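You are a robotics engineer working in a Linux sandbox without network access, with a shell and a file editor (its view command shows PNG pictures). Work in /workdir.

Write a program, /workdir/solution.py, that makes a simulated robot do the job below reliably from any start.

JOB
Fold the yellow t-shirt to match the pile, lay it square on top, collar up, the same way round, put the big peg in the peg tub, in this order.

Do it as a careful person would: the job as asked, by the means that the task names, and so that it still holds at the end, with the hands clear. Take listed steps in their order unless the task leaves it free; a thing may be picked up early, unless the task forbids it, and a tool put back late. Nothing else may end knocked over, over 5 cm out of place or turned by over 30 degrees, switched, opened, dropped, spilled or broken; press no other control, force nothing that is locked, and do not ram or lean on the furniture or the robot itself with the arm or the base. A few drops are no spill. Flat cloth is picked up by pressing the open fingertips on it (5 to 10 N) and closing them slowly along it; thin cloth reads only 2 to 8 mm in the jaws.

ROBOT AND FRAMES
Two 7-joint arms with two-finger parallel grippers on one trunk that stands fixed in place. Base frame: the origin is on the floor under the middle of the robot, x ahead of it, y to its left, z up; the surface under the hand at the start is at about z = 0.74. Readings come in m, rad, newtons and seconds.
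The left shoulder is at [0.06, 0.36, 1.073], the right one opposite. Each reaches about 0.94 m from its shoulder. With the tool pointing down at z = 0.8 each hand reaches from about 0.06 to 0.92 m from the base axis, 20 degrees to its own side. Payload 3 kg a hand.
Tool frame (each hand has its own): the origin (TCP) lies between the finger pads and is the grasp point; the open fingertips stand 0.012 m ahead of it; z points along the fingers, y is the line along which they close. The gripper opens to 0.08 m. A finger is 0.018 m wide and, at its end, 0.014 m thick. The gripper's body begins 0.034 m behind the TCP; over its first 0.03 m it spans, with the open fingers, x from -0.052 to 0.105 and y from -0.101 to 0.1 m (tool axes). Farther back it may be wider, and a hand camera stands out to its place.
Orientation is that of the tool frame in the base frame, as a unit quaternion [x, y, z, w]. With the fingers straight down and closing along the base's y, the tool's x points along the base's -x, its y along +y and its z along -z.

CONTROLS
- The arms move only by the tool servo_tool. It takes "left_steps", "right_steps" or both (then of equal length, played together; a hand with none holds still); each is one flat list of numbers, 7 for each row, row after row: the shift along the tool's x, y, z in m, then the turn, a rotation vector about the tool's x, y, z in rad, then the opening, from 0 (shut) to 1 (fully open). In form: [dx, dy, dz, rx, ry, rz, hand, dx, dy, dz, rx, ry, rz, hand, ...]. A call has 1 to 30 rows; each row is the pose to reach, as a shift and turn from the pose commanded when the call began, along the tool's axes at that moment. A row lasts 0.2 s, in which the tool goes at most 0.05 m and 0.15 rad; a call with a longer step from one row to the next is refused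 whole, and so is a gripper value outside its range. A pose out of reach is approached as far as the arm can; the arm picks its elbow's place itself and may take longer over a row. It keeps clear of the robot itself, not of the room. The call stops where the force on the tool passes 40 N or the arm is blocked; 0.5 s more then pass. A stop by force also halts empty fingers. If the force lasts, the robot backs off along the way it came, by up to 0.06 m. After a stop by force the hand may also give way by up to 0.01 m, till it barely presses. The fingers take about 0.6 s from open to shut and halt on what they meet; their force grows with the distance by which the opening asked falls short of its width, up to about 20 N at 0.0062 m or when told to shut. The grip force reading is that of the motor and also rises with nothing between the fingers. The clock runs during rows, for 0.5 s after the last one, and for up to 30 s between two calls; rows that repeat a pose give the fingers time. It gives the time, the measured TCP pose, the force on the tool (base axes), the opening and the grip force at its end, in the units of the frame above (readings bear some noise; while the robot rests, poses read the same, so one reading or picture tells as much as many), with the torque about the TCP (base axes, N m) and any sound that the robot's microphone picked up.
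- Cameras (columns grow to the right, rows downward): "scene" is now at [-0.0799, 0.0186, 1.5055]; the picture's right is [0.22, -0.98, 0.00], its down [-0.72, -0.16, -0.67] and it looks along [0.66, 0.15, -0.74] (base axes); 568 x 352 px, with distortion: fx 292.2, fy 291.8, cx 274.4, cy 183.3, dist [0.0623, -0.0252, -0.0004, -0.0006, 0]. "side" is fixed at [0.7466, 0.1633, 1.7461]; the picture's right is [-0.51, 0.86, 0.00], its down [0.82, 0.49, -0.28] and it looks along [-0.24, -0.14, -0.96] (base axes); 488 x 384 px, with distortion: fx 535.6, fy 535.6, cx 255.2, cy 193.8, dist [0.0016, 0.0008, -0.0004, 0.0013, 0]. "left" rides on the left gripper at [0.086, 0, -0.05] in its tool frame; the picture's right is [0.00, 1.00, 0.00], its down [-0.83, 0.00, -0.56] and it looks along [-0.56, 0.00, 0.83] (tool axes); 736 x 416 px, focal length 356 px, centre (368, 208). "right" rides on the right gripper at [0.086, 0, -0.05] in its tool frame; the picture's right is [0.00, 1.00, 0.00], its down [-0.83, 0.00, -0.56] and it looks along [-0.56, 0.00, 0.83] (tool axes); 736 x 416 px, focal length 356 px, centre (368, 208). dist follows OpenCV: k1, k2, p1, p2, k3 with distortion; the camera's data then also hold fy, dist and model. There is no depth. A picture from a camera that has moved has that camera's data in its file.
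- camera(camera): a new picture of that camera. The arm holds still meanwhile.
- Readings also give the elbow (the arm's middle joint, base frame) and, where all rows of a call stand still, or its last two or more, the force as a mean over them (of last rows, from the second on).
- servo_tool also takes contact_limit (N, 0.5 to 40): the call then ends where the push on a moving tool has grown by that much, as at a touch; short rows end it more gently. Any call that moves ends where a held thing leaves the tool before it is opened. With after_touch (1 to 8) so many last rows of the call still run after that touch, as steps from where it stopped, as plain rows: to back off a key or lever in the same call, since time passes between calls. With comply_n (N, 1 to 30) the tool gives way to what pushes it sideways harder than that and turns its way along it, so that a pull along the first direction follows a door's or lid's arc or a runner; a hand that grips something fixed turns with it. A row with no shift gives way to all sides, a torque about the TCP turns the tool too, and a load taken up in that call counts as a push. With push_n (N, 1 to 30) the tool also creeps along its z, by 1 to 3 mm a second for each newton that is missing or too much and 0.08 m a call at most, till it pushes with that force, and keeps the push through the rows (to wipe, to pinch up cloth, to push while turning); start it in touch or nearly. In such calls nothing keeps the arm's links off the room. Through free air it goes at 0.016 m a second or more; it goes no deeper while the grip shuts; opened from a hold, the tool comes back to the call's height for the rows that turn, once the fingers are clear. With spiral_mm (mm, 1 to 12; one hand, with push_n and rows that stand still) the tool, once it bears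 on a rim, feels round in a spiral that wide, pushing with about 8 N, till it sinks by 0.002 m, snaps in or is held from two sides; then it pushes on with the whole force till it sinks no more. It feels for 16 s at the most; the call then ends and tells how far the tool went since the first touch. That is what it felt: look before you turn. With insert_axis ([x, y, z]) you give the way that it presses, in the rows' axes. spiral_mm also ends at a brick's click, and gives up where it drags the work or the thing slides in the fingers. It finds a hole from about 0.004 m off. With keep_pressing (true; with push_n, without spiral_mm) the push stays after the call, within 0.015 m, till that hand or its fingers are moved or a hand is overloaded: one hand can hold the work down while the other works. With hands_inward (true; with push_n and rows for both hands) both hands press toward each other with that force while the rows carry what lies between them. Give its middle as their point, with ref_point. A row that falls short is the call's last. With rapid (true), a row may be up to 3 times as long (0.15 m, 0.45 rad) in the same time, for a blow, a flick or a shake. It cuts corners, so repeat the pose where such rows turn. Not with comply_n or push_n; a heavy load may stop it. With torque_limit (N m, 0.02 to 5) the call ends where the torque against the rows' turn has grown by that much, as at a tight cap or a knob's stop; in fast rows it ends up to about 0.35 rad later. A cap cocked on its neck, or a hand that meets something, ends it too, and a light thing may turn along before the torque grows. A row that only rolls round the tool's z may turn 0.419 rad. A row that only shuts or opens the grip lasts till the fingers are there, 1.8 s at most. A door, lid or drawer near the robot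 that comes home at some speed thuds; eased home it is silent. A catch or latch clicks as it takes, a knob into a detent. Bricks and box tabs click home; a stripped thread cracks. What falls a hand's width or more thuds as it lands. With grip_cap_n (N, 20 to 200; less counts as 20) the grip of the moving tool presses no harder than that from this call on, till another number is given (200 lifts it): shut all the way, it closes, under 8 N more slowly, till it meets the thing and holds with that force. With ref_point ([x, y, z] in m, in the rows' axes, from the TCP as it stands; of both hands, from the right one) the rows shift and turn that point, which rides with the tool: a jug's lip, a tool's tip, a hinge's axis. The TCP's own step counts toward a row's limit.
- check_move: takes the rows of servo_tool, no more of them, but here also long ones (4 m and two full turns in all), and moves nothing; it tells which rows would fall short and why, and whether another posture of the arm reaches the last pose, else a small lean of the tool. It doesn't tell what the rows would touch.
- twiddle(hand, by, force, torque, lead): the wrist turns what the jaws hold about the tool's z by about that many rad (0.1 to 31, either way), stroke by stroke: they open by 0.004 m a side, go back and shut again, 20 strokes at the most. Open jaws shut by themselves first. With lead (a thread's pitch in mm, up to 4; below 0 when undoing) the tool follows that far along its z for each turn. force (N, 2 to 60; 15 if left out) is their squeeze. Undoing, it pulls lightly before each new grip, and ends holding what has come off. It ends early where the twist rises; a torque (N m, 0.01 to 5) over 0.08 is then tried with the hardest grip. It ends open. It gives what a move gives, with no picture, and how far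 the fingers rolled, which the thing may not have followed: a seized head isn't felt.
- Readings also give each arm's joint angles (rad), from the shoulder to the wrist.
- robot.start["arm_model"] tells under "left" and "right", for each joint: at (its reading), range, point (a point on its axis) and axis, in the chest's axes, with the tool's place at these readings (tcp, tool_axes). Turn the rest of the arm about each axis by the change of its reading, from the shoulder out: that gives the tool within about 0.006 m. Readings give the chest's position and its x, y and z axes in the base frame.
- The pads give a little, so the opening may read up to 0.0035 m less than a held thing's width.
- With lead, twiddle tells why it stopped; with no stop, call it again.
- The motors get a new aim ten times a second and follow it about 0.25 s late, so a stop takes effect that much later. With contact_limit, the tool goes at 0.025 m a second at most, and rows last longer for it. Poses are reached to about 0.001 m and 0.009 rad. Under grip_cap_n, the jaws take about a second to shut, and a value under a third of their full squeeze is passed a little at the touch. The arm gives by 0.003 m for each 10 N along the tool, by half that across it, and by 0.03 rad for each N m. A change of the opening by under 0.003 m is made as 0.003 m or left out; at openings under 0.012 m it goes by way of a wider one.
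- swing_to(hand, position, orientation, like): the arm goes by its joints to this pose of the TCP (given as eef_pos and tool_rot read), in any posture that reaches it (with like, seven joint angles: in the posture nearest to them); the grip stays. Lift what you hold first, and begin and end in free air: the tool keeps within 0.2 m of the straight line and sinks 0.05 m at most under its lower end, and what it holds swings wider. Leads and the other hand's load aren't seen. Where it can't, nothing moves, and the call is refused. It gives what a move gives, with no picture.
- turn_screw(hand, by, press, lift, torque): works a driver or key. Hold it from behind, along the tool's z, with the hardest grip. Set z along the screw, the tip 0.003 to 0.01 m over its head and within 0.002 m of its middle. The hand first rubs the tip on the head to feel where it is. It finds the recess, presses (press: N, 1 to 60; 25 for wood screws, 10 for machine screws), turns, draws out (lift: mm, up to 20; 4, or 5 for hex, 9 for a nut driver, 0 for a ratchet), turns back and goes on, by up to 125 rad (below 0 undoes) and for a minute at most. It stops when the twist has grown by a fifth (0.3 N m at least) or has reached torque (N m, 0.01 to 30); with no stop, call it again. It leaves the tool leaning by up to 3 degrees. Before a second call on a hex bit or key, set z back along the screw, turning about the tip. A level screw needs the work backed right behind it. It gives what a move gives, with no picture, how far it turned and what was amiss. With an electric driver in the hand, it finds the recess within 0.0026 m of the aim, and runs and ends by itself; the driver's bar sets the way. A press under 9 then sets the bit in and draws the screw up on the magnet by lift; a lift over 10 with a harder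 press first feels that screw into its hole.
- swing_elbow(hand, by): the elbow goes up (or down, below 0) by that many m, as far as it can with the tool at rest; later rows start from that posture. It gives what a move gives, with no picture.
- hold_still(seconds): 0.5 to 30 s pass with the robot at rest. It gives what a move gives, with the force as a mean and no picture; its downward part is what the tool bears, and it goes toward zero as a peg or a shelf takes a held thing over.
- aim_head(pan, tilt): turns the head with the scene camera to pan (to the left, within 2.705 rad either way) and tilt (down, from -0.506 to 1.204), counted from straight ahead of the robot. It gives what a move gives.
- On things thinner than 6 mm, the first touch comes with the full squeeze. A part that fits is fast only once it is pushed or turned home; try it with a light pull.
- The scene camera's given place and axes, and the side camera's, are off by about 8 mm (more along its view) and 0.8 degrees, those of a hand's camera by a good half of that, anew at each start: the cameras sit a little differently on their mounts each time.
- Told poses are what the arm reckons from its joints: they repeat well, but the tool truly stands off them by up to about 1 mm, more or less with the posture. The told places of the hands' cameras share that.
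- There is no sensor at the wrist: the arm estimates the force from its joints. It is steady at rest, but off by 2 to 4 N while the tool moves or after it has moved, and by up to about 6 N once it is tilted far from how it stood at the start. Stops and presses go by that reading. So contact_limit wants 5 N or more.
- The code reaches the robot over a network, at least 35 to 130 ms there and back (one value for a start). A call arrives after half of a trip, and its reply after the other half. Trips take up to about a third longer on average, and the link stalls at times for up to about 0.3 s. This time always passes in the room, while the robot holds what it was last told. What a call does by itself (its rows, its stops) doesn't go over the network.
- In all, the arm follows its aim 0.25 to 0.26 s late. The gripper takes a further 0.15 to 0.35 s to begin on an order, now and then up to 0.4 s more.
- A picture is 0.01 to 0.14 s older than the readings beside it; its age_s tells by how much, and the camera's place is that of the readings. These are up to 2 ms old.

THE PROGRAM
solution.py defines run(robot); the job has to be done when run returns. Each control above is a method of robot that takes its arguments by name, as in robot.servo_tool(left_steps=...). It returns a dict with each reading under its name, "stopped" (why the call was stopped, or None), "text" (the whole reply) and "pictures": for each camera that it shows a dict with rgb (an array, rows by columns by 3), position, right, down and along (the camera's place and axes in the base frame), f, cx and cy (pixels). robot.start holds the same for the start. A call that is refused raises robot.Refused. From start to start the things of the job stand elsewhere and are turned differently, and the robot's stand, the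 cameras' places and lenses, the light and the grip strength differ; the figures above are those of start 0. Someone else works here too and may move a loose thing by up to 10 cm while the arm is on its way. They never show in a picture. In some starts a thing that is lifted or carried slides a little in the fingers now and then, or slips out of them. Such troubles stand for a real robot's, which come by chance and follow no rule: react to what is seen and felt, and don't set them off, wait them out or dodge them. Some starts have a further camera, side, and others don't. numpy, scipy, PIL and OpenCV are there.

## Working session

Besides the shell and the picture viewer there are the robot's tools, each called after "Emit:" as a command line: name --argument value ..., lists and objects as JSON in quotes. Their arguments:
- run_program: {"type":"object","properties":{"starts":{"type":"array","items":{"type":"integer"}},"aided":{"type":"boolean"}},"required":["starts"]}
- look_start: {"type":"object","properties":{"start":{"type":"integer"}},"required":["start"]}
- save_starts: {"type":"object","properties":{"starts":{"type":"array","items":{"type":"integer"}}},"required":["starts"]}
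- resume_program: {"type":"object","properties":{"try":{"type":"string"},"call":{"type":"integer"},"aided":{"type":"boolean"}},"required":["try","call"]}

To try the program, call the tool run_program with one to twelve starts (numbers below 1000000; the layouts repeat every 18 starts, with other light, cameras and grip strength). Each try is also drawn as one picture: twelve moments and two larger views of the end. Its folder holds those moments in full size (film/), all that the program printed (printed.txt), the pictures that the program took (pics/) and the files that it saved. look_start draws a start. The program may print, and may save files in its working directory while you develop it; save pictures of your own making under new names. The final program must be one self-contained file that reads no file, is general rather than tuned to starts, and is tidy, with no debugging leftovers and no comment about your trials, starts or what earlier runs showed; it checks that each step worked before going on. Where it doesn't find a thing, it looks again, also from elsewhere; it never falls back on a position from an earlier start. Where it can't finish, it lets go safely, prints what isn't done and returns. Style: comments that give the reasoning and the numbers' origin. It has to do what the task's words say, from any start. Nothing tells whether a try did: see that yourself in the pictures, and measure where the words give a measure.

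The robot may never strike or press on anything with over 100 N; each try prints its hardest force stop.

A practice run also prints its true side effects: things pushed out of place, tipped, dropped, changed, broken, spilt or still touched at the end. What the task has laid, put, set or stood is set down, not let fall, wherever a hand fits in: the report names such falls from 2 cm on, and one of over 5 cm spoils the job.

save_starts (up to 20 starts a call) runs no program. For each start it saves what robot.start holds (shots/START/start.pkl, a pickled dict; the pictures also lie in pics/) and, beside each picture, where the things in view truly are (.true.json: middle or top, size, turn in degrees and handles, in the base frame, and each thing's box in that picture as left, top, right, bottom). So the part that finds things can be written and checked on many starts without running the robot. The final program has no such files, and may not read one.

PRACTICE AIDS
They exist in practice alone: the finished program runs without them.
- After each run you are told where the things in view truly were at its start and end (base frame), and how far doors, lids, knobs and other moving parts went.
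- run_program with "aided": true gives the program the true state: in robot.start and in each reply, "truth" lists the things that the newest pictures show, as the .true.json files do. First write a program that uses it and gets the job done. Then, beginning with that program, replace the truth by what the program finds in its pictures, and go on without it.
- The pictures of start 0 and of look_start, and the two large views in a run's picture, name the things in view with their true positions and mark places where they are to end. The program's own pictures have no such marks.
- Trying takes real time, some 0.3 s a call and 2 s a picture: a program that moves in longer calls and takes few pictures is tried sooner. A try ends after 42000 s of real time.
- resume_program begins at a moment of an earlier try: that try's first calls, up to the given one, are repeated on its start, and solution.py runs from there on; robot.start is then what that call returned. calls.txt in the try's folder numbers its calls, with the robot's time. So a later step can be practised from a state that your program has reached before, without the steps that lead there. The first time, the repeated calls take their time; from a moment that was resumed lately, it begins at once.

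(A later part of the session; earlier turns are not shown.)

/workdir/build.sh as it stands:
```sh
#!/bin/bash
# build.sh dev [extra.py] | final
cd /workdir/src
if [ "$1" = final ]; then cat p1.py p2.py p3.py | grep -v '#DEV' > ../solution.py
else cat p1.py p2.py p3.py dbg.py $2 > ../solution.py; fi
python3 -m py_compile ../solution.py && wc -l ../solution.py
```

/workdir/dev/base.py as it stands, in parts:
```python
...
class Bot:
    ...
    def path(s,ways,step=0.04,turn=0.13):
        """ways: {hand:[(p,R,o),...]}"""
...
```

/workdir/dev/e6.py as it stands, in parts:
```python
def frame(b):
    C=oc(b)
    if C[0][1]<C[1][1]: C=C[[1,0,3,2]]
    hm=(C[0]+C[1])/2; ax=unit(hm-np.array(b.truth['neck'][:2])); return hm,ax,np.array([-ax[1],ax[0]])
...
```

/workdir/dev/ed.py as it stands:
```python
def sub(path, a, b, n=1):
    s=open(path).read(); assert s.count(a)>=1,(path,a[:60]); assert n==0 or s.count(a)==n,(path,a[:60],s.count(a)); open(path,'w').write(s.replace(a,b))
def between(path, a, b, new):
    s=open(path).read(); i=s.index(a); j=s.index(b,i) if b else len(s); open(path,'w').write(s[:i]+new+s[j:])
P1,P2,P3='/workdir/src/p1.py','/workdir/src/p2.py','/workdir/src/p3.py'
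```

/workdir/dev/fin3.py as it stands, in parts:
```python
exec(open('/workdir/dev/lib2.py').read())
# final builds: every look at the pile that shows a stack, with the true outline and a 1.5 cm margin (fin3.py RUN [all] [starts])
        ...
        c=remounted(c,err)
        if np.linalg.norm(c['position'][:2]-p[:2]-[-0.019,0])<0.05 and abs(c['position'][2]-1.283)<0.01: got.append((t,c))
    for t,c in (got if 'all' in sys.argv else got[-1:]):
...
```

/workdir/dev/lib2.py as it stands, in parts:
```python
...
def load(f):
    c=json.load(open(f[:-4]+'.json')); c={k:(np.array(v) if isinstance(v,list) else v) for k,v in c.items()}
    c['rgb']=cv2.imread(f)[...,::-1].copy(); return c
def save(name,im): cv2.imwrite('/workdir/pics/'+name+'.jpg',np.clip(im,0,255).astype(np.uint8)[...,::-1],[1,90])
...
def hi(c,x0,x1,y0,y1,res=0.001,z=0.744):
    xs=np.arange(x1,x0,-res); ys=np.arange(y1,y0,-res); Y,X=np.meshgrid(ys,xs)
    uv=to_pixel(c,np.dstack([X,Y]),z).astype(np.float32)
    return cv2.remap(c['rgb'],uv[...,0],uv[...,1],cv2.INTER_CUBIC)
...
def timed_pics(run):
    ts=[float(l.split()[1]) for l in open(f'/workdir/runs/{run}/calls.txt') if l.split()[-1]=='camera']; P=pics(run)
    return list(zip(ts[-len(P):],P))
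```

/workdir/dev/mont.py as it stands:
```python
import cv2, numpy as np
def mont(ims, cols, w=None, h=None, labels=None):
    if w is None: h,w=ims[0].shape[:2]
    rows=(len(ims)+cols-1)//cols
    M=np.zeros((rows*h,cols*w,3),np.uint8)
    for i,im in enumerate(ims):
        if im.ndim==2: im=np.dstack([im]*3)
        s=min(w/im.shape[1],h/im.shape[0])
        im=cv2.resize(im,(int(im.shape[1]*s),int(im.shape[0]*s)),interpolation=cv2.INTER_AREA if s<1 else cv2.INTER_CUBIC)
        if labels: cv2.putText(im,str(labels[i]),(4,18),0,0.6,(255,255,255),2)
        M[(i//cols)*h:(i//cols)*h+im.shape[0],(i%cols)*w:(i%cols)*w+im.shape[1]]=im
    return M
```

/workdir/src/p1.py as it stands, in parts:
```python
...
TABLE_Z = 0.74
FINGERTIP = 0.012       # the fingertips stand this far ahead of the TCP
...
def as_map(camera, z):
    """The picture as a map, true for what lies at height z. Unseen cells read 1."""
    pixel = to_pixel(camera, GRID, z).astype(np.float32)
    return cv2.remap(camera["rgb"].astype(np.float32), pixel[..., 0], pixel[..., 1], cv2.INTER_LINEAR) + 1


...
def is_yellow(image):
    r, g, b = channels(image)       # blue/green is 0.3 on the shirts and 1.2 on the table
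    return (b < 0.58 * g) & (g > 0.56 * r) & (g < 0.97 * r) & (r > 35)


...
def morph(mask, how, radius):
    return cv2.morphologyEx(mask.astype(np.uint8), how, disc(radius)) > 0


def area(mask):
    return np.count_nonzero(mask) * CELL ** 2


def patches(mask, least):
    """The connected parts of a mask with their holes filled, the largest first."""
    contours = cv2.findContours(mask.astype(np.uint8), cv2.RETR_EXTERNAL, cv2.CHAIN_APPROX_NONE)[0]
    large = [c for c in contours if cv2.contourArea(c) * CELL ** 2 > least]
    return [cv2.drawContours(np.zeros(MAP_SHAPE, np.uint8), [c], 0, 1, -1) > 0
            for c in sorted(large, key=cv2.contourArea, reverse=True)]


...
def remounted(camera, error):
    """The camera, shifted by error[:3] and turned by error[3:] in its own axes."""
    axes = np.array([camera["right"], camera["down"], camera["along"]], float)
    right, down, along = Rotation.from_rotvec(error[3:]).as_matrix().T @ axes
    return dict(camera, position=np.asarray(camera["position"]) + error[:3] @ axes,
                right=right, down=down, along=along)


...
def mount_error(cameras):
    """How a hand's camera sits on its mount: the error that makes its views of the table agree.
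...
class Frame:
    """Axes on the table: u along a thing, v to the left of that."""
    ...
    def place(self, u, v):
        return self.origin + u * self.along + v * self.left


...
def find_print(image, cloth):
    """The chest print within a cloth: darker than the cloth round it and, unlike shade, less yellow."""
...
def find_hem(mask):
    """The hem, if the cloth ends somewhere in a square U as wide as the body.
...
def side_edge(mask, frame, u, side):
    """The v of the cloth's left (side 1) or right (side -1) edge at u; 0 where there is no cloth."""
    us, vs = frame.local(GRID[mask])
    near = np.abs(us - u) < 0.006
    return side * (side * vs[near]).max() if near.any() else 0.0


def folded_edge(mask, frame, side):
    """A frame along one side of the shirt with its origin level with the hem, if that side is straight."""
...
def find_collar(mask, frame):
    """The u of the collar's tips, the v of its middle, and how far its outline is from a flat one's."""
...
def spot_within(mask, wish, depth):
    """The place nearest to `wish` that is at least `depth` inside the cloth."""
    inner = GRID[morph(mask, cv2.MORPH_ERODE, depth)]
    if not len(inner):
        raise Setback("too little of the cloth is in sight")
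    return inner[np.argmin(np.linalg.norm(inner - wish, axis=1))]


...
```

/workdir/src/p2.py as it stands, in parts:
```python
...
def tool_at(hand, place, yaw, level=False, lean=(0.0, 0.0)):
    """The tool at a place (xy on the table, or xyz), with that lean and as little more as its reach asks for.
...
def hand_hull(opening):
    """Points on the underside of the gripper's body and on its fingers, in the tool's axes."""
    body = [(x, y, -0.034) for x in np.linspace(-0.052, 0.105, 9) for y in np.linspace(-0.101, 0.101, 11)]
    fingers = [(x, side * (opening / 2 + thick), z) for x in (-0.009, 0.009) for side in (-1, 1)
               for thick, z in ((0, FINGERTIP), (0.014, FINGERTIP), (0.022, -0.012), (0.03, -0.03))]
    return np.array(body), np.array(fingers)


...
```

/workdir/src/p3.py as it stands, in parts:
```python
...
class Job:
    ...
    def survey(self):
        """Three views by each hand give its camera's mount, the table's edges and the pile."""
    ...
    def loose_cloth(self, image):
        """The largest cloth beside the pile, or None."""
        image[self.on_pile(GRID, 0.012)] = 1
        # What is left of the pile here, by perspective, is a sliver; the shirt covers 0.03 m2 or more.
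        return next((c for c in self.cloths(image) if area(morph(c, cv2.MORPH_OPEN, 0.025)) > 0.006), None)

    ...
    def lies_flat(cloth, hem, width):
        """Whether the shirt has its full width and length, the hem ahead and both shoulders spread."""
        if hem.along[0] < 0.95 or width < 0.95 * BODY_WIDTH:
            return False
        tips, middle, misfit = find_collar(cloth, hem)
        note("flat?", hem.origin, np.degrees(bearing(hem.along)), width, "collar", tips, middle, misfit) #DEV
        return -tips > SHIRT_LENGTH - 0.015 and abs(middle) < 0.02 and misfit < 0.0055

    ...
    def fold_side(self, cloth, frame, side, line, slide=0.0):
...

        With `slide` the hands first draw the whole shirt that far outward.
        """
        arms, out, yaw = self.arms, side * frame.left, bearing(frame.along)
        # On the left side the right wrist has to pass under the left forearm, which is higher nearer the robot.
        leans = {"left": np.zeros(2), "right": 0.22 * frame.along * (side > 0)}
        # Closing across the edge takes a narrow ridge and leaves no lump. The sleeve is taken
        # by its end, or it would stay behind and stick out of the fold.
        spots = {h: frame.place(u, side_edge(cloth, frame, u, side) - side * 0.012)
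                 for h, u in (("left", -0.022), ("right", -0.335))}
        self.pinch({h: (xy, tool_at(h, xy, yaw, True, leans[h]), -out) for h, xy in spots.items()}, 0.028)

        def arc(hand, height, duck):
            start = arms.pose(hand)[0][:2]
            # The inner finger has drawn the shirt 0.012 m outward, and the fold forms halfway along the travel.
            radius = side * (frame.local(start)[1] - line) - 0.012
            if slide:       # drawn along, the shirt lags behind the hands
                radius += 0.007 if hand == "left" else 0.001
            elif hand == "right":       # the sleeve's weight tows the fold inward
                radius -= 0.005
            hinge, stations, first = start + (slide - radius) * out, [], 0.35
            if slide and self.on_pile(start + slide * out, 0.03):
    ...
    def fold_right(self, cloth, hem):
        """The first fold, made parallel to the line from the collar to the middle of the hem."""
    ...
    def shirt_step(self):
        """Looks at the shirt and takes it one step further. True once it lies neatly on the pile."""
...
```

View /workdir/pics/a.jpg

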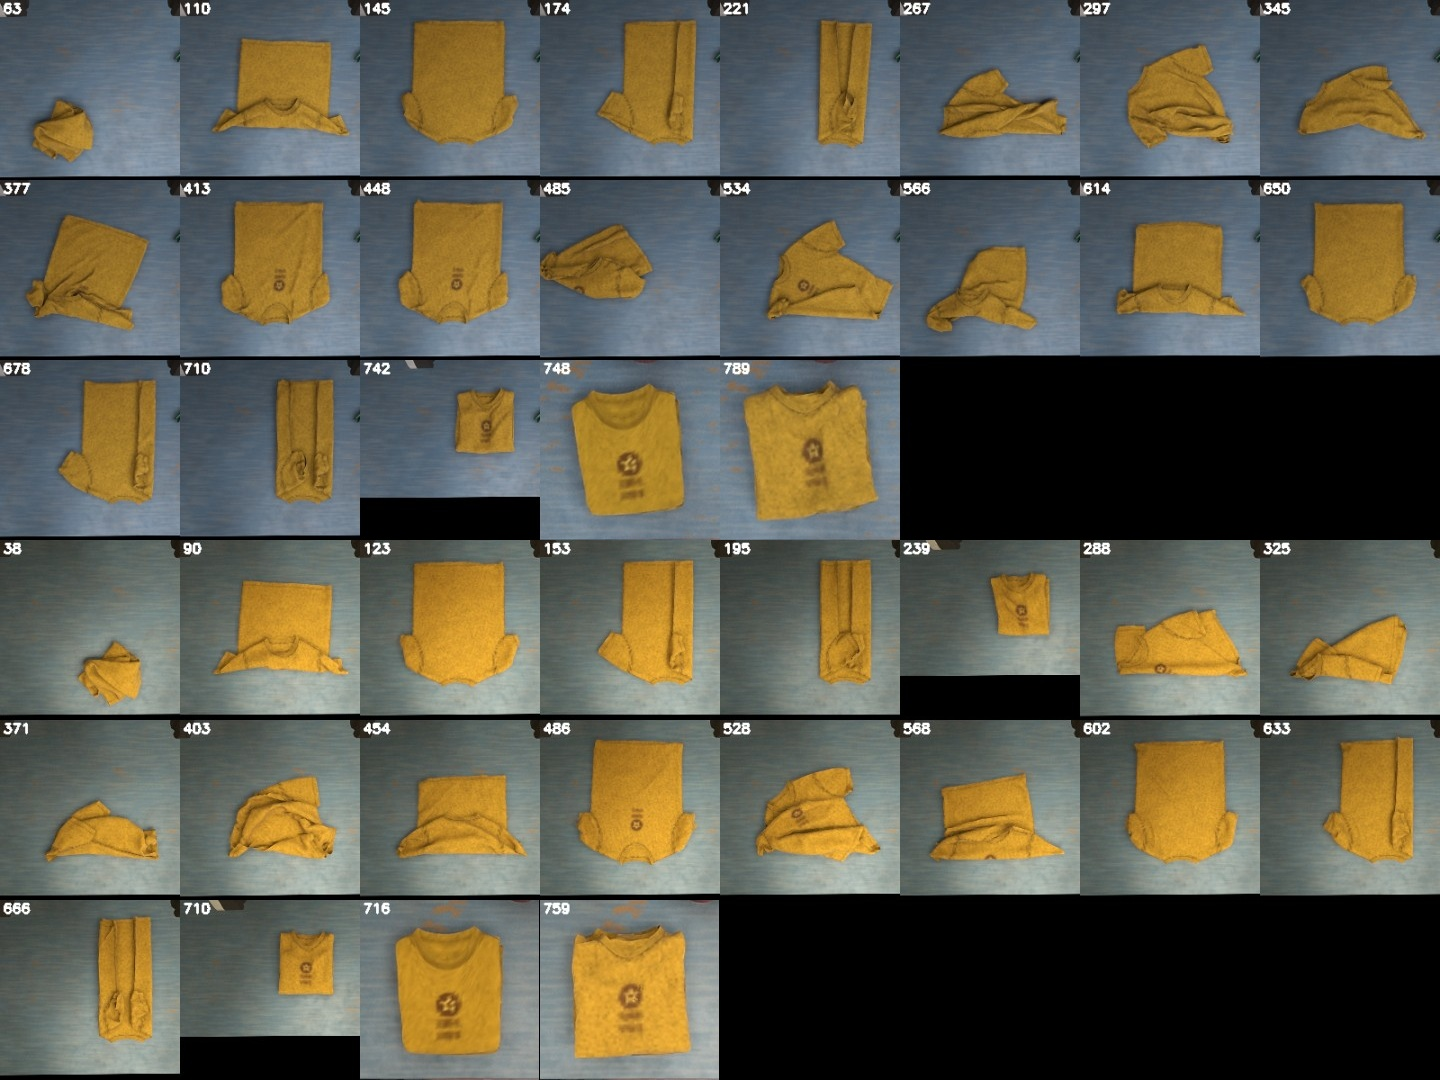

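```bash
cd /workdir; cat > dev/pin1.py <<'E'
import glob,re,sys
# left fold: the moves from the "widths" line to the carry
for d in sorted(glob.glob('/workdir/runs/0*_start*')):
    r=int(d.split('/')[-1][:3])
    if r<int(sys.argv[1]): continue
    try: L=open(d+'/log.txt').read().split('\n')
    except: continue
    for i,l in enumerate(L):
        m=re.search(r'widths \[(\S+) ',l)
        if not m or float(m.group(1))<0.225: continue
        rows=[]
        for k in L[i+1:]:
            if 'CHECKPOINT' in k or 'SETBACK' in k: break
            q=re.search(r'move t=(\S+) l \[(.*?)\] F\[(.*?)\] o(\S+) g(\S+) .*?r \[(.*?)\] F\[(.*?)\] o(\S+) g(\S+)',k)
            if q: rows.append(q.groups())
        if len(rows)<5: continue
        f=lambda s:[float(x) for x in s.split()]
        n=next((j for j,x in enumerate(rows) if f(x[5])[1]<f(rows[0][5])[1]-0.08),len(rows))
        print(d.split('/')[-1],'n',n,'R at',rows[0][5],'|',' '.join('z%.0f F%.0f o%s/%s;'%(1000*f(x[5])[2]-740,f(x[6])[2],x[3],x[7]) for x in rows[2:min(n,9)]))
E
python3 dev/pin1.py 35 | cut -c1-210
```

```text
035_start595 n 11 R at 0.41  0.235 0.786 | z16 F5 o2.7/0.0; z25 F0 o3.1/0.0; z25 F-1 o3.1/33.0; z36 F-2 o3.1/33.0; z19 F1 o3.1/33.0; z16 F4 o3.1/4.6; z16 F4 o3.1/13.3;
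035_start597 n 11 R at 0.421 0.242 0.786 | z16 F6 o4.2/0.0; z25 F-2 o4.2/0.0; z25 F-1 o4.2/33.0; z35 F0 o4.2/33.0; z20 F2 o4.2/33.0; z17 F5 o4.2/12.9; z16 F6 o4.2/12.9;
035_start599 n 11 R at 0.44  0.245 0.786 | z16 F6 o3.4/0.0; z25 F1 o2.9/0.0; z26 F0 o2.9/33.0; z35 F0 o2.9/33.0; z20 F1 o2.9/33.0; z16 F6 o2.9/9.9; z16 F5 o2.9/13.2;
035_start601 n 4 R at 0.422 0.237 0.784 | z16 F7 o3.7/2.3; z25 F0 o3.9/2.3;
035_start602 n 9 R at 0.414 0.248 0.786 | z16 F5 o3.5/0.4; z25 F0 o3.5/0.0; z25 F-1 o3.5/33.1; z35 F0 o3.5/33.1; z20 F0 o3.5/33.1; z16 F6 o3.5/3.1; z25 F-1 o3.5/3.1;
035_start602 n 11 R at 0.417 0.242 0.786 | z16 F5 o3.1/0.0; z24 F0 o3.5/0.0; z24 F0 o3.5/33.1; z36 F-2 o3.5/33.1; z20 F0 o3.5/33.1; z16 F6 o3.5/5.5; z16 F6 o3.5/12.9;
035_start607 n 13 R at 0.422 0.246 0.787 | z16 F7 o9.5/3.1; z16 F7 o12.3/2.8; z16 F7 o0.0/2.8; z25 F1 o0.0/2.8; z25 F1 o33.0/2.8; z25 F1 o33.0/2.8; z25 F1 o33.0/2.8;
035_start607 n 4 R at 0.416 0.238 0.786 | z16 F5 o3.1/2.0; z25 F0 o3.4/2.0;
035_start608 n 13 R at 0.417 0.242 0.786 | z16 F6 o3.7/2.7; z16 F6 o4.1/12.9; z16 F7 o4.1/0.0; z25 F0 o4.1/0.0; z25 F0 o4.1/33.0; z35 F0 o4.1/33.0; z19 F0 o4.1/33.0;
035_start608 n 13 R at 0.434 0.254 0.786 | z16 F6 o9.9/2.4; z16 F6 o12.9/12.9; z16 F6 o3.1/0.7; z25 F0 o3.1/0.3; z25 F-1 o3.1/33.7; z35 F0 o3.1/33.7; z20 F1 o3.1/33.7;
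035_start609 n 9 R at 0.414 0.244 0.786 | z16 F5 o4.1/0.0; z25 F-1 o4.1/0.0; z25 F-1 o4.1/33.1; z35 F0 o4.1/33.1; z20 F0 o4.1/33.1; z16 F5 o4.1/3.6; z25 F0 o4.1/3.4;
035_start609 n 11 R at 0.418 0.246 0.784 | z16 F5 o4.6/0.0; z25 F-1 o4.8/0.0; z25 F-1 o4.8/33.1; z35 F-2 o4.8/33.1; z21 F1 o4.8/33.1; z16 F8 o4.8/4.8; z16 F7 o4.8/12.7;
036_start594 n 9 R at 0.463 0.31  0.785 | z16 F5 o3.0/0.0; z24 F-2 o3.0/0.0; z24 F-2 o3.0/32.9; z36 F1 o3.0/32.9; z20 F1 o3.0/32.9; z16 F8 o3.0/2.5; z24 F0 o3.0/2.5;
036_start597 n 11 R at 0.462 0.314 0.785 | z16 F8 o6.0/0.0; z16 F7 o12.6/0.0; z16 F7 o5.1/0.0; z24 F0 o5.1/0.0; z24 F-1 o5.1/33.0; z36 F-1 o5.1/33.0; z20 F1 o5.1/33.0;
036_start603 n 4 R at 0.464 0.308 0.786 | z16 F7 o2.8/4.2; z25 F0 o3.1/4.2;
037_start595 n 6 R at 0.46  0.298 0.785 | z16 F4 o4.4/3.1; z15 F5 o12.6/13.3; z15 F5 o3.2/2.9; z25 F-1 o3.2/2.9;
037_start599 n 11 R at 0.489 0.32  0.786 | z16 F5 o3.6/0.0; z25 F0 o4.0/0.0; z25 F0 o4.0/33.0; z36 F1 o4.0/33.0; z19 F-1 o4.0/33.0; z16 F2 o4.0/5.5; z16 F3 o4.0/12.6;
037_start602 n 4 R at 0.459 0.28  0.785 | z17 F6 o5.1/3.9; z25 F0 o4.7/3.9;
037_start603 n 4 R at 0.459 0.316 0.786 | z16 F7 o2.8/2.8; z25 F0 o3.4/3.1;
037_start605 n 9 R at 0.464 0.326 0.785 | z16 F4 o4.0/0.0; z25 F0 o3.5/0.0; z25 F0 o3.5/33.0; z35 F0 o3.5/33.0; z21 F0 o3.5/33.0; z17 F6 o3.5/3.4; z24 F0 o3.5/3.4;
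037_start607 n 6 R at 0.463 0.311 0.785 | z16 F6 o8.1/4.2; z16 F4 o13.4/12.9; z16 F5 o4.5/2.8; z24 F0 o4.5/2.8;
037_start608 n 13 R at 0.448 0.318 0.786 | z16 F6 o5.1/4.1; z16 F5 o4.4/12.9; z16 F5 o4.4/0.0; z24 F0 o4.4/0.0; z25 F0 o4.4/33.0; z35 F0 o4.4/33.0; z20 F1 o4.4/33.0;
037_start611 n 4 R at 0.483 0.276 0.786 | z17 F6 o2.2/3.7; z25 F0 o2.2/3.7;
038_start612 n 6 R at 0.464 0.308 0.786 | z15 F5 o1.4/2.4; z15 F4 o1.8/13.3; z15 F5 o1.8/2.4; z25 F0 o1.8/2.4;
038_start612 n 6 R at 0.465 0.306 0.787 | z15 F5 o7.7/3.2; z15 F6 o12.6/12.9; z15 F6 o2.8/2.4; z24 F2 o2.8/2.4;
038_start616 n 4 R at 0.447 0.276 0.786 | z18 F9 o4.6/2.0; z24 F-1 o4.3/1.7;
038_start618 n 9 R at 0.463 0.314 0.787 | z16 F6 o3.2/0.0; z25 F1 o3.5/0.0; z25 F0 o3.5/33.1; z35 F1 o3.5/33.1; z20 F2 o3.5/33.1; z16 F5 o3.5/2.6; z26 F-1 o3.5/2.3;
038_start618 n 4 R at 0.46  0.271 0.784 | z18 F11 o3.2/3.5; z24 F0 o2.9/3.5;
038_start620 n 4 R at 0.456 0.32  0.787 | z16 F4 o2.5/2.2; z25 F0 o2.5/2.7;
038_start620 n 11 R at 0.458 0.324 0.787 | z16 F6 o2.9/0.0; z25 F0 o3.3/0.0; z25 F0 o3.3/33.0; z35 F0 o3.3/33.0; z20 F1 o3.3/33.0; z16 F5 o3.3/10.0; z16 F4 o3.3/12.7;
038_start622 n 4 R at 0.461 0.331 0.785 | z16 F3 o2.5/3.2; z25 F-1 o2.5/3.2;
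038_start622 n 11 R at 0.463 0.304 0.786 | z18 F6 o2.9/0.0; z24 F-1 o3.2/0.0; z24 F-1 o3.2/33.0; z35 F-1 o3.2/33.0; z20 F0 o3.2/33.0; z18 F7 o3.2/10.0; z18 F6 o3.2/13.0;
038_start624 n 4 R at 0.453 0.3   0.785 | z16 F6 o5.3/3.7; z25 F-1 o4.7/3.5;
039_start612 n 11 R at 0.469 0.326 0.786 | z15 F5 o2.8/5.6; z15 F6 o2.8/0.0; z25 F1 o2.8/0.0; z25 F0 o2.8/32.9; z36 F1 o2.8/32.9; z20 F1 o2.8/32.9; z15 F4 o2.8/4.6;
039_start613 n 7 R at 0.452 0.322 0.786 | z16 F5 o2.7/1.9; z16 F5 o2.7/1.9; z16 F4 o2.7/7.5; z16 F6 o2.7/1.7; z24 F-1 o2.6/0.0;
039_start613 n 7 R at 0.453 0.33  0.786 | z16 F4 o3.4/2.7; z16 F5 o3.4/2.7; z16 F6 o3.4/8.3; z16 F7 o3.4/2.6; z25 F1 o3.4/2.4;
039_start614 n 4 R at 0.456 0.3   0.786 | z16 F5 o2.6/2.1; z25 F0 o2.6/2.1;
039_start615 n 5 R at 0.468 0.302 0.786 | z16 F4 o4.5/4.5; z16 F4 o3.8/4.2; z26 F0 o3.8/4.2;
039_start617 n 9 R at 0.482 0.32  0.786 | z16 F4 o3.0/0.0; z26 F0 o3.0/0.0; z26 F1 o3.0/33.0; z36 F0 o3.0/33.0; z20 F1 o3.0/33.0; z16 F5 o3.0/1.8; z25 F-1 o3.0/1.8;
039_start619 n 5 R at 0.463 0.276 0.786 | z17 F6 o8.7/9.3; z17 F6 o2.7/4.6; z25 F0 o2.7/4.6;
039_start621 n 4 R at 0.459 0.28  0.786 | z17 F6 o4.0/3.7; z25 F-3 o4.0/3.7;
039_start623 n 10 R at 0.46  0.328 0.785 | z16 F7 o5.7/0.0; z16 F6 o2.7/0.0; z24 F1 o2.7/0.0; z25 F0 o2.7/32.9; z36 F0 o2.7/32.9; z20 F2 o2.7/32.9; z16 F6 o2.7/3.5;
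039_start625 n 4 R at 0.461 0.306 0.786 | z17 F8 o3.4/2.9; z24 F0 o3.6/2.9;
039_start627 n 7 R at 0.462 0.324 0.785 | z16 F5 o4.3/2.6; z16 F6 o4.3/2.6; z16 F4 o10.6/8.3; z16 F4 o4.3/2.3; z25 F-2 o4.0/2.3;
```

```bash
cd /workdir; cat > dev/pin2.py <<'E'
import glob,re,sys,collections
# retries of pinches per kind of step and hand
N=collections.Counter(); M=collections.Counter()
for d in sorted(glob.glob('/workdir/runs/0*_start*')):
    r=int(d.split('/')[-1][:3])
    if r<int(sys.argv[1]): continue
    try: T=open(d+'/log.txt').read()
    except: continue
    for step in T.split('CHECKPOINT')[1:]:
        w=re.search(r'widths \[(\S+) ',step); f=re.search(r'flat\? .* collar (\S+)',step)
        kind='stack' if 'N grip' in step else 'across' if 'N hem' in step else 'leftfold' if w and float(w.group(1))>0.225 else 'draw' if 'tab ' in step else ('rightfold' if float(f.group(1))<-0.42 else 'hem') if f else 'other'
        rows=re.findall(r'move t=\S+ l \[(.*?)\] F\[.*?\] o(\S+) g\S+ .*?r \[(.*?)\] F\[.*?\] o(\S+) g',step); N[kind]+=1
        for h,(p,o) in (('L',(0,1)),('R',(2,3))):
            miss=sum(float(x[o])<0.8 and float(y[o])>25 and 0.755<float(x[p].split()[2])<0.775 for x,y in zip(rows,rows[1:]))
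            M[kind,h]+=miss>0
for k in N: print(k,N[k],'L',M[k,'L'],'R',M[k,'R'])
E
python3 dev/pin2.py 36; cat > dev/slv.py <<'E'
exec(open('/workdir/dev/lib2.py').read())
note=lambda *a:None
ims={1:[],-1:[]}
for d in sorted(glob.glob('/workdir/runs/042_start*')):
    d=os.path.basename(d); L=[(t,load(f)) for t,f in timed_pics(d) if 'left' in f]; err=mount_error([c for _,c in L[:3]]); fold=None; n=0
    for t,c in L[3:]:
        if c['position'][2]<1.3: continue
        c=remounted(c,err); m=as_map(c,0.745); cl=max(patches(morph(is_yellow(m),cv2.MORPH_OPEN,0.004),0.01),key=area); h=find_hem(cl)
        if h and Job.lies_flat(cl,*h) and area(find_print(m,cl))<0.0002:
            tips,collar,_=find_collar(cl,h[0]); fr=fold=Frame(h[0].origin,h[0].origin-h[0].place(tips,collar)); side=-1
        elif fold is not None:
            fold=Frame(fold.place(0,-0.09),fold.along); r=folded_edge(cl,fold,-1); fold=None
            if r is None: continue
            fr=Frame(r.place(0,0.0915),r.along); side=1
        else: continue
        u=-0.335; e=fr.place(u,side_edge(cl,fr,u,side)); old=e-side*0.012*fr.left; new=spot_within(cl,old,0.016); q=fr.place(-0.33,side*0.19)
        im=hi(c,q[0]-.11,q[0]+.11,q[1]-.1,q[1]+.1,0.001,0.745).copy(); P=lambda xy:tuple(((q+[.11,.1]-xy)/0.001)[::-1].round().astype(int).tolist())
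        for s,col in((old,(255,0,0)),(new,(0,0,255))):
            for k in(-1,1): cv2.rectangle(im,P(s+[-.009,k*.014]),P(s+[.009,k*.028]),col,1)
        cv2.putText(im,d[-4:]+' %d'%t,(3,14),0,0.5,(255,255,255),2); ims[side].append(im)
save('a',mont(ims[1][:12]+ims[-1][:9],7,200,220))
E
python3 dev/slv.py
```

```text
draw 66 L 1 R 0
hem 36 L 0 R 0
rightfold 34 L 0 R 0
leftfold 32 L 0 R 12
across 29 L 2 R 0
stack 24 L 0 R 0
other 47 L 0 R 0
```

View /workdir/pics/a.jpg

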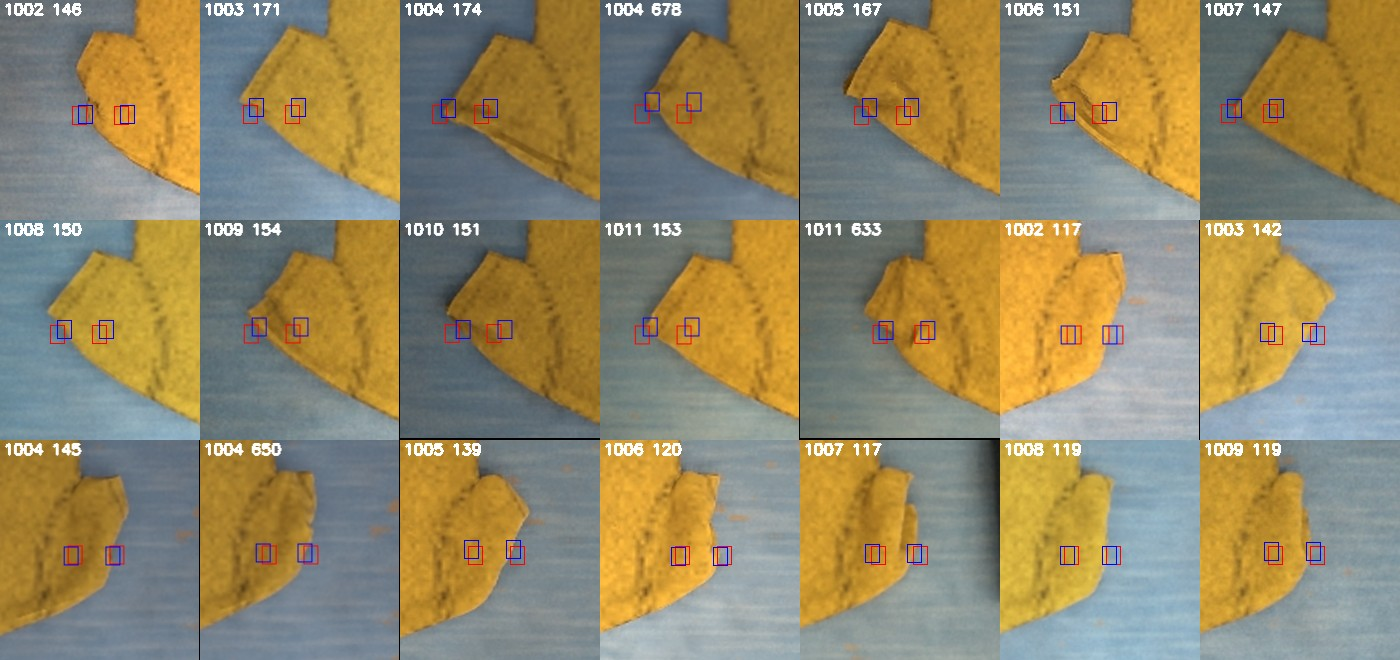

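```bash
cd /workdir; cat >> src/dbg.py <<'E'
def rebuild(robot,run,flat_index):
    import json,glob
    def load(f):
        c=json.load(open(f[:-4]+'.json')); c={k:(np.array(v) if isinstance(v,list) else v) for k,v in c.items()}
        c['rgb']=cv2.imread(f)[...,::-1].copy(); return c
    robot.start['arm_model']=pickle.load(open(f'/workdir/shots/{START%18}/start.pkl','rb'))['arm_model']
    job=Job(robot); P=[f for f in sorted(glob.glob(f'/workdir/runs/{run}/pics/*.png')) if '/000_' not in f]; it=iter(P)
    job.view=lambda *a:load(next(it)); job.park=lambda h:None; job.arms.rise=lambda:None
    job.survey(); del job.view,job.park,job.arms.rise
    image=as_map(remounted(load([f for f in P if 'left' in f][flat_index]),job.arms.mount['left']),TABLE_Z+0.005); cloth=job.loose_cloth(image)
    job.fold_side=lambda *a:None; job.fold_right(cloth,find_hem(cloth)[0]); del job.fold_side
    return job
E
python3 - <<'E'
exec(open('/workdir/dev/ed.py').read())
sub(P3,'''        spots = {h: frame.place(u, side_edge(cloth, frame, u, side) - side * 0.012)
                 for h, u in (("left", -0.022), ("right", -0.335))}
''','''        spots = {h: frame.place(u, side_edge(cloth, frame, u, side) - side * 0.012)
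                 for h, u in (("left", -0.022), ("right", -0.335))}
        if side > 0:    # an edge slides under a leaning finger, so both fingers have to stand on the cloth
            spots["right"] = spot_within(cloth, spots["right"] + 0.008 * frame.along, 0.024)
        note("N spots", spots, [tool_at(h, xy, yaw, True, leans[h]).apply([0, 0, 1]) for h, xy in spots.items()]) #DEV
''')
E
cat > src/x_left.py <<'E'

def run(robot):
    job=rebuild(robot,f'042_start{START}',{1007:5,1004:5,1011:5}.get(START,5))
    try:
        job.shirt_step(); job.fold_across=lambda *a:None; job.spread_further=lambda *a:None; job.shirt_step()
    except Setback as e: note('SETBACK',e)
E
./build.sh dev x_left.py; grep camera runs/042_start1004/calls.txt | sed -n 8,18p | tr '\n' ';'; ls runs/042_start1004/pics | grep png | head -24 | tr '\n' ' '; echo; grep camera runs/042_start1011/calls.txt | sed -n 7,14p | tr '\n' ';';  ls runs/042_start1011/pics | grep png | head -18 | tr '\n' ' '
```

```text
1430 ../solution.py
19 34.5 s camera;30 57.3 s camera;33 63.9 s camera;42 84.7 s camera;55 110.4 s camera;70 145.9 s camera;86 174.9 s camera;107 221.5 s camera;116 241.7 s camera;129 267.1 s camera;142 297.6 s camera;000_left.png 000_right.png 000_scene.png 000_side.png 004_left.png 007_left.png 009_left.png 013_right.png 016_right.png 018_right.png 020_right.png 024_right.png 039_right.png 043_left.png 055_right.png 072_left.png 091_left.png 110_left.png 135_left.png 146_right.png 161_left.png 175_left.png 185_right.png 200_left.png 
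16 32.1 s camera;19 38.7 s camera;31 64.2 s camera;44 90.1 s camera;58 123.7 s camera;74 153.2 s camera;93 195.8 s camera;104 226.1 s camera;000_left.png 000_right.png 000_scene.png 000_side.png 004_left.png 007_left.png 009_left.png 013_right.png 016_right.png 018_right.png 020_right.png 024_left.png 040_right.png 057_left.png 076_left.png 095_left.png 118_left.png 132_left.png 
```

Emit:
resume_program --try "042_start1007" --call 69 --aided true

```text
start 1007: the program ran to its end; ended at 181 s after 18 calls; force stops 0; side effects: school tee is still touched; picture: runs/043_start1007/film.png
truly, at the start (base frame, m): yellow t-shirt middle [0.627, 0.283, 0.762], its own corners (two of the hem, then the upper outer ends) [[0.572, 0.272, 0.743], [0.632, 0.288, 0.742], [0.645, 0.216, 0.741], [0.609, 0.405, 0.742]], the middle of its top edge [0.679, 0.308, 0.742], 22% lying open; big peg middle [0.811, -0.098, 0.748], turned -65.0 degrees; peg tub top [0.73, -0.32, 0.744], turned -90.0 degrees; folded yellow t-shirt middle [0.52, -0.155, 0.771], turned -88.0 degrees; folded yellow t-shirt middle [0.52, -0.162, 0.75], turned -90.0 degrees; peg tub middle [0.73, -0.32, 0.765], turned -90.0 degrees
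truly, at the end (base frame, m): yellow t-shirt middle [0.575, 0.167, 0.745], its own corners (two of the hem, then the upper outer ends) [[0.808, 0.246, 0.75], [0.791, 0.071, 0.759], [0.482, 0.117, 0.77], [0.491, 0.396, 0.742]], the middle of its top edge [0.375, 0.17, 0.742], 76% lying open; big peg middle [0.811, -0.098, 0.748], turned -65.0 degrees; peg tub top [0.73, -0.32, 0.744], turned -90.0 degrees
```

```bash
cd /workdir; cut -c1-230 runs/043_start1007/log.txt | grep -v TRUTH | sed 's/q\[[^]]*\]|//g' | tail -26
```

```text
[ 687] table 0.3520 0.9720 -0.5480 0.7460
[ 687] pile [0.5150 -0.1580] 0.0000 0.2180 0.1880 0.7800 print [-0.0252 0.0098]
[ 687] pile [0.5160 -0.1570] -0.0000 0.2200 0.1900 0.7750 print [-0.0268 0.0107]
[ 687] hem score 0.0007
[ 689]   swing t=149.5 l [0.54 0.22 1.27] F[ 0 -1  0] o80.0 g0  r [ 0.42 -0.45  1.05] F[0 0 0] o80.0 g0  
[ 689] CHECKPOINT step t=149.5
[ 690] widths [0.2587 0.2576 0.2740] collar -0.4381 -0.0030 0.0026 yaw -2.4051
[ 690] N spots {'left': array([0.79201754, 0.24824069]), 'right': array([0.49 , 0.328])} [[0.0000 0.0000 -1.0000] [0.2436 0.0434 -0.9689]]
[ 691]   swing t=152.0 l [0.792 0.248 0.95 ] F[0 1 0] o80.0 g0  r [ 0.42 -0.45  1.05] F[ 1 -1  0] o80.0 g0  
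[ 693]   swing t=154.8 l [0.792 0.248 0.95 ] F[ 0 -1 -1] o80.0 g0  r [0.49  0.    0.879] F[2 1 0] o80.0 g0  
[ 697]   move t=160.0 l [0.792 0.248 0.784] F[ 1 -1  0] o28.2 g0  r [0.49  0.328 0.786] F[ 0  0 -1] o27.9 g0  
[ 702]   move t=161.7 l [0.792 0.249 0.76 ] F[-1 -1  1] o28.2 g0  r [0.49  0.328 0.762] F[ 0  1 -1] o27.9 g0  
[ 725]   move t=164.2 l [0.793 0.248 0.755] F[0 0 4] o5.0 g14  r [0.49  0.328 0.757] F[0 0 2] o0.0 g3  
[ 733]   move t=165.3 l [0.793 0.248 0.765] F[-1 -1 -1] o5.0 g13  r [0.489 0.328 0.767] F[0 1 0] o0.0 g2  
[ 748]   move t=167.5 l [0.793 0.248 0.765] F[-1 -1 -2] o5.0 g14  r [0.489 0.328 0.767] F[0 1 0] o32.9 g0  
[ 754]   move t=168.6 l [0.793 0.248 0.765] F[-1 -1 -2] o5.0 g14  r [0.49  0.324 0.775] F[0 2 0] o32.9 g0  
[ 762]   move t=169.7 l [0.793 0.248 0.765] F[-1 -1 -2] o5.0 g14  r [0.49  0.323 0.762] F[ 0  3 -1] o32.9 g0  
[ 787]   move t=172.3 l [0.793 0.248 0.765] F[-1 -1 -2] o5.0 g15  r [0.491 0.323 0.757] F[0 1 3] o0.0 g18  
[ 794]   move t=173.3 l [0.793 0.248 0.765] F[-1 -1 -2] o5.0 g14  r [0.491 0.322 0.766] F[1 1 0] o0.0 g18  
[ 805]   move t=175.4 l [0.793 0.248 0.765] F[-1 -1 -2] o5.0 g14  r [0.491 0.322 0.767] F[1 2 0] o40.0 g0  
[ 810]   move t=176.4 l [0.793 0.248 0.765] F[-1 -1 -2] o5.0 g15  r [0.489 0.316 0.776] F[1 1 0] o40.0 g0  
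[ 818]   move t=177.6 l [0.793 0.248 0.765] F[-1 -1 -1] o5.0 g14  r [0.489 0.316 0.762] F[0 1 0] o40.0 g0  
[ 832]   move t=179.6 l [0.793 0.248 0.765] F[-1 -1 -2] o5.0 g15  r [0.49  0.317 0.757] F[0 1 3] o0.0 g17  
[ 839]   move t=180.7 l [0.793 0.248 0.765] F[-1 -1 -2] o5.0 g14  r [0.49  0.316 0.767] F[ 0  2 -1] o0.0 g17  
[ 839] SETBACK the fingers did not catch the cloth
```

```bash
cd /workdir; python3 - <<'E'
exec(open('/workdir/dev/ed.py').read())
between(P3,'''            # Fingertips 1 mm over the surface press''','''            # The hands first feel their way''','''            # Upright fingertips 1 mm over the surface press two layers with 5 N and four with 10 N.
            # Leaning ones touch only with an edge, which sinks in: it has to aim up to 2.5 mm under the surface.
            heights = {}
            for hand in todo:
                lowest = -spots[hand][1].apply(hand_hull(opening + deeper)[1])[:, 2].min()
                heights[hand] = surface + lowest + 0.001 - min(2 * (lowest - FINGERTIP), 0.0035) - deeper / 6
''')
E
./build.sh dev x_left.py
```

```text
1431 ../solution.py
```

Emit:
resume_program --try "042_start1007" --call 69 --aided true

```text
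start 1007: the program crashed; ended at 200 s after 26 calls; force stops 0; side effects: none; picture: runs/044_start1007/film.png
truly, at the start (base frame, m): yellow t-shirt middle [0.627, 0.283, 0.762], its own corners (two of the hem, then the upper outer ends) [[0.572, 0.272, 0.743], [0.632, 0.288, 0.742], [0.645, 0.216, 0.741], [0.609, 0.405, 0.742]], the middle of its top edge [0.679, 0.308, 0.742], 22% lying open; big peg middle [0.811, -0.098, 0.748], turned -65.0 degrees; peg tub top [0.73, -0.32, 0.744], turned -90.0 degrees; folded yellow t-shirt middle [0.52, -0.155, 0.771], turned -88.0 degrees; folded yellow t-shirt middle [0.52, -0.162, 0.75], turned -90.0 degrees; peg tub middle [0.73, -0.32, 0.765], turned -90.0 degrees
truly, at the end (base frame, m): yellow t-shirt middle [0.579, 0.117, 0.747], its own corners (two of the hem, then the upper outer ends) [[0.806, 0.142, 0.763], [0.802, 0.071, 0.759], [0.485, 0.075, 0.761], [0.461, 0.144, 0.757]], the middle of its top edge [0.381, 0.136, 0.742], 52% lying open; big peg middle [0.811, -0.098, 0.748], turned -65.0 degrees; peg tub top [0.73, -0.32, 0.744], turned -90.0 degrees; folded yellow t-shirt middle [0.52, -0.155, 0.771], turned -88.0 degrees; folded yellow t-shirt middle [0.52, -0.162, 0.75], turned -90.0 degrees; peg tub middle [0.73, -0.32, 0.765], turned -90.0 degrees
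Traceback (most recent call last):
  File "solution.py", line 1430, in run
    job.shirt_step(); job.fold_across=lambda *a:None; job.spread_further=lambda *a:None; job.shirt_step()
                                                                                         ~~~~~~~~~~~~~~^^
  File "solution.py", line 1194, in shirt_step
    checkpoint(self, "step") #DEV
    ~~~~~~~~~~^^^^^^^^^^^^^^
  File "solution.py", line 1402, in checkpoint
    pickle.dump((d,job.arms.mount,job.arms.model),open('state.pkl','wb'))
    ~~~~~~~~~~~^^^^^^^^^^^^^^^^^^^^^^^^^^^^^^^^^^^^^^^^^^^^^^^^^^^^^^^^^^
AttributeError: Can't get local object 'run.<locals>.<lambda>'
```

```bash
cd /workdir; cut -c1-230 runs/044_start1007/log.txt | grep -v TRUTH | sed 's/q\[[^]]*\]|//g' | tail -n +7 | head -24
```

```text
[   3] widths [0.2587 0.2576 0.2740] collar -0.4381 -0.0030 0.0026 yaw -2.4026
[   3] N spots {'left': array([0.79200761, 0.24824087]), 'right': array([0.49 , 0.328])} [[0.0000 0.0000 -1.0000] [0.2436 0.0434 -0.9689]]
[   4]   swing t=151.8 l [0.791 0.248 0.95 ] F[1 0 0] o80.0 g0  r [ 0.42 -0.45  1.05] F[ 1 -1  0] o80.0 g0  
[   6]   swing t=154.5 l [0.792 0.248 0.95 ] F[ 0 -2  0] o80.0 g0  r [0.489 0.    0.88 ] F[2 1 0] o80.0 g0  
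[   8]   move t=159.5 l [0.792 0.248 0.784] F[-1 -1  2] o28.2 g0  r [0.489 0.327 0.785] F[ 1  1 -1] o27.9 g0  
[  12]   move t=161.2 l [0.792 0.248 0.761] F[1 0 1] o28.2 g0  r [0.489 0.328 0.76 ] F[ 0  1 -1] o27.9 g0  
[  28]   move t=163.9 l [0.793 0.248 0.755] F[ 0 -1  4] o5.0 g15  r [0.49  0.328 0.757] F[0 0 4] o0.0 g1  
[  36]   move t=165.0 l [0.793 0.248 0.764] F[0 1 0] o4.7 g15  r [0.49  0.328 0.764] F[ 1  2 -1] o0.0 g0  
[  45]   move t=167.1 l [0.793 0.248 0.764] F[0 1 0] o4.7 g15  r [0.49  0.328 0.765] F[ 1  2 -1] o32.9 g0  
[  50]   move t=168.1 l [0.793 0.248 0.764] F[0 1 0] o4.7 g15  r [0.49  0.323 0.776] F[ 1  1 -1] o32.9 g0  
[  56]   move t=169.4 l [0.793 0.248 0.764] F[0 1 0] o4.7 g15  r [0.49  0.324 0.759] F[0 1 0] o32.9 g0  
[  68]   move t=171.4 l [0.793 0.248 0.765] F[0 1 0] o4.7 g14  r [0.491 0.324 0.757] F[ 0 -1  8] o5.0 g3  
[  78]   move t=173.1 l [0.793 0.248 0.765] F[0 1 0] o4.7 g15  r [0.491 0.324 0.757] F[1 0 8] o5.0 g3  
[  78] second bite [right]
[  90]   move t=175.3 l [0.793 0.248 0.765] F[0 0 0] o4.7 g15  r [0.491 0.324 0.757] F[1 1 7] o10.9 g0  
[ 148]   move t=181.7 l [0.793 0.248 0.765] F[0 0 0] o4.7 g16  r [0.49  0.324 0.757] F[ 0 -1  9] o4.3 g7  
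[ 157]   move t=182.7 l [0.793 0.248 0.764] F[0 1 0] o4.7 g14  r [0.49  0.324 0.764] F[0 1 0] o4.3 g6  
[ 186]   move t=186.5 l [0.789 0.152 0.762] F[-1 -1  1] o4.7 g15  r [0.481 0.112 0.763] F[0 2 3] o4.3 g7  
[ 205]   move t=188.3 l [0.789 0.152 0.762] F[ 0 -1  0] o23.9 g0  r [0.48  0.112 0.762] F[-1  2  2] o24.2 g0  
[ 215]   move t=189.8 l [0.788 0.139 0.808] F[ 1 -2  1] o23.9 g0  r [0.479 0.1   0.805] F[-1  1  0] o24.5 g0  
[ 216]   move t=192.2 l [0.789 0.14  0.949] F[-1  0 -3] o23.9 g0  r [ 0.421 -0.059  0.88 ] F[1 2 0] o24.5 g0  
[ 217]   move t=193.7 l [0.789 0.14  0.95 ] F[ 1  0 -2] o23.9 g0  r [ 0.42 -0.06  0.9 ] F[-1  1 -1] o80.0 g0  
[ 219]   swing t=195.8 l [0.788 0.139 0.95 ] F[1 1 0] o23.9 g0  r [ 0.42 -0.45  1.05] F[-1  1  0] o80.0 g0  
[ 220]   swing t=197.9 l [0.54  0.22  1.271] F[0 1 0] o23.9 g0  r [ 0.42 -0.45  1.05] F[0 1 0] o80.0 g0  
```

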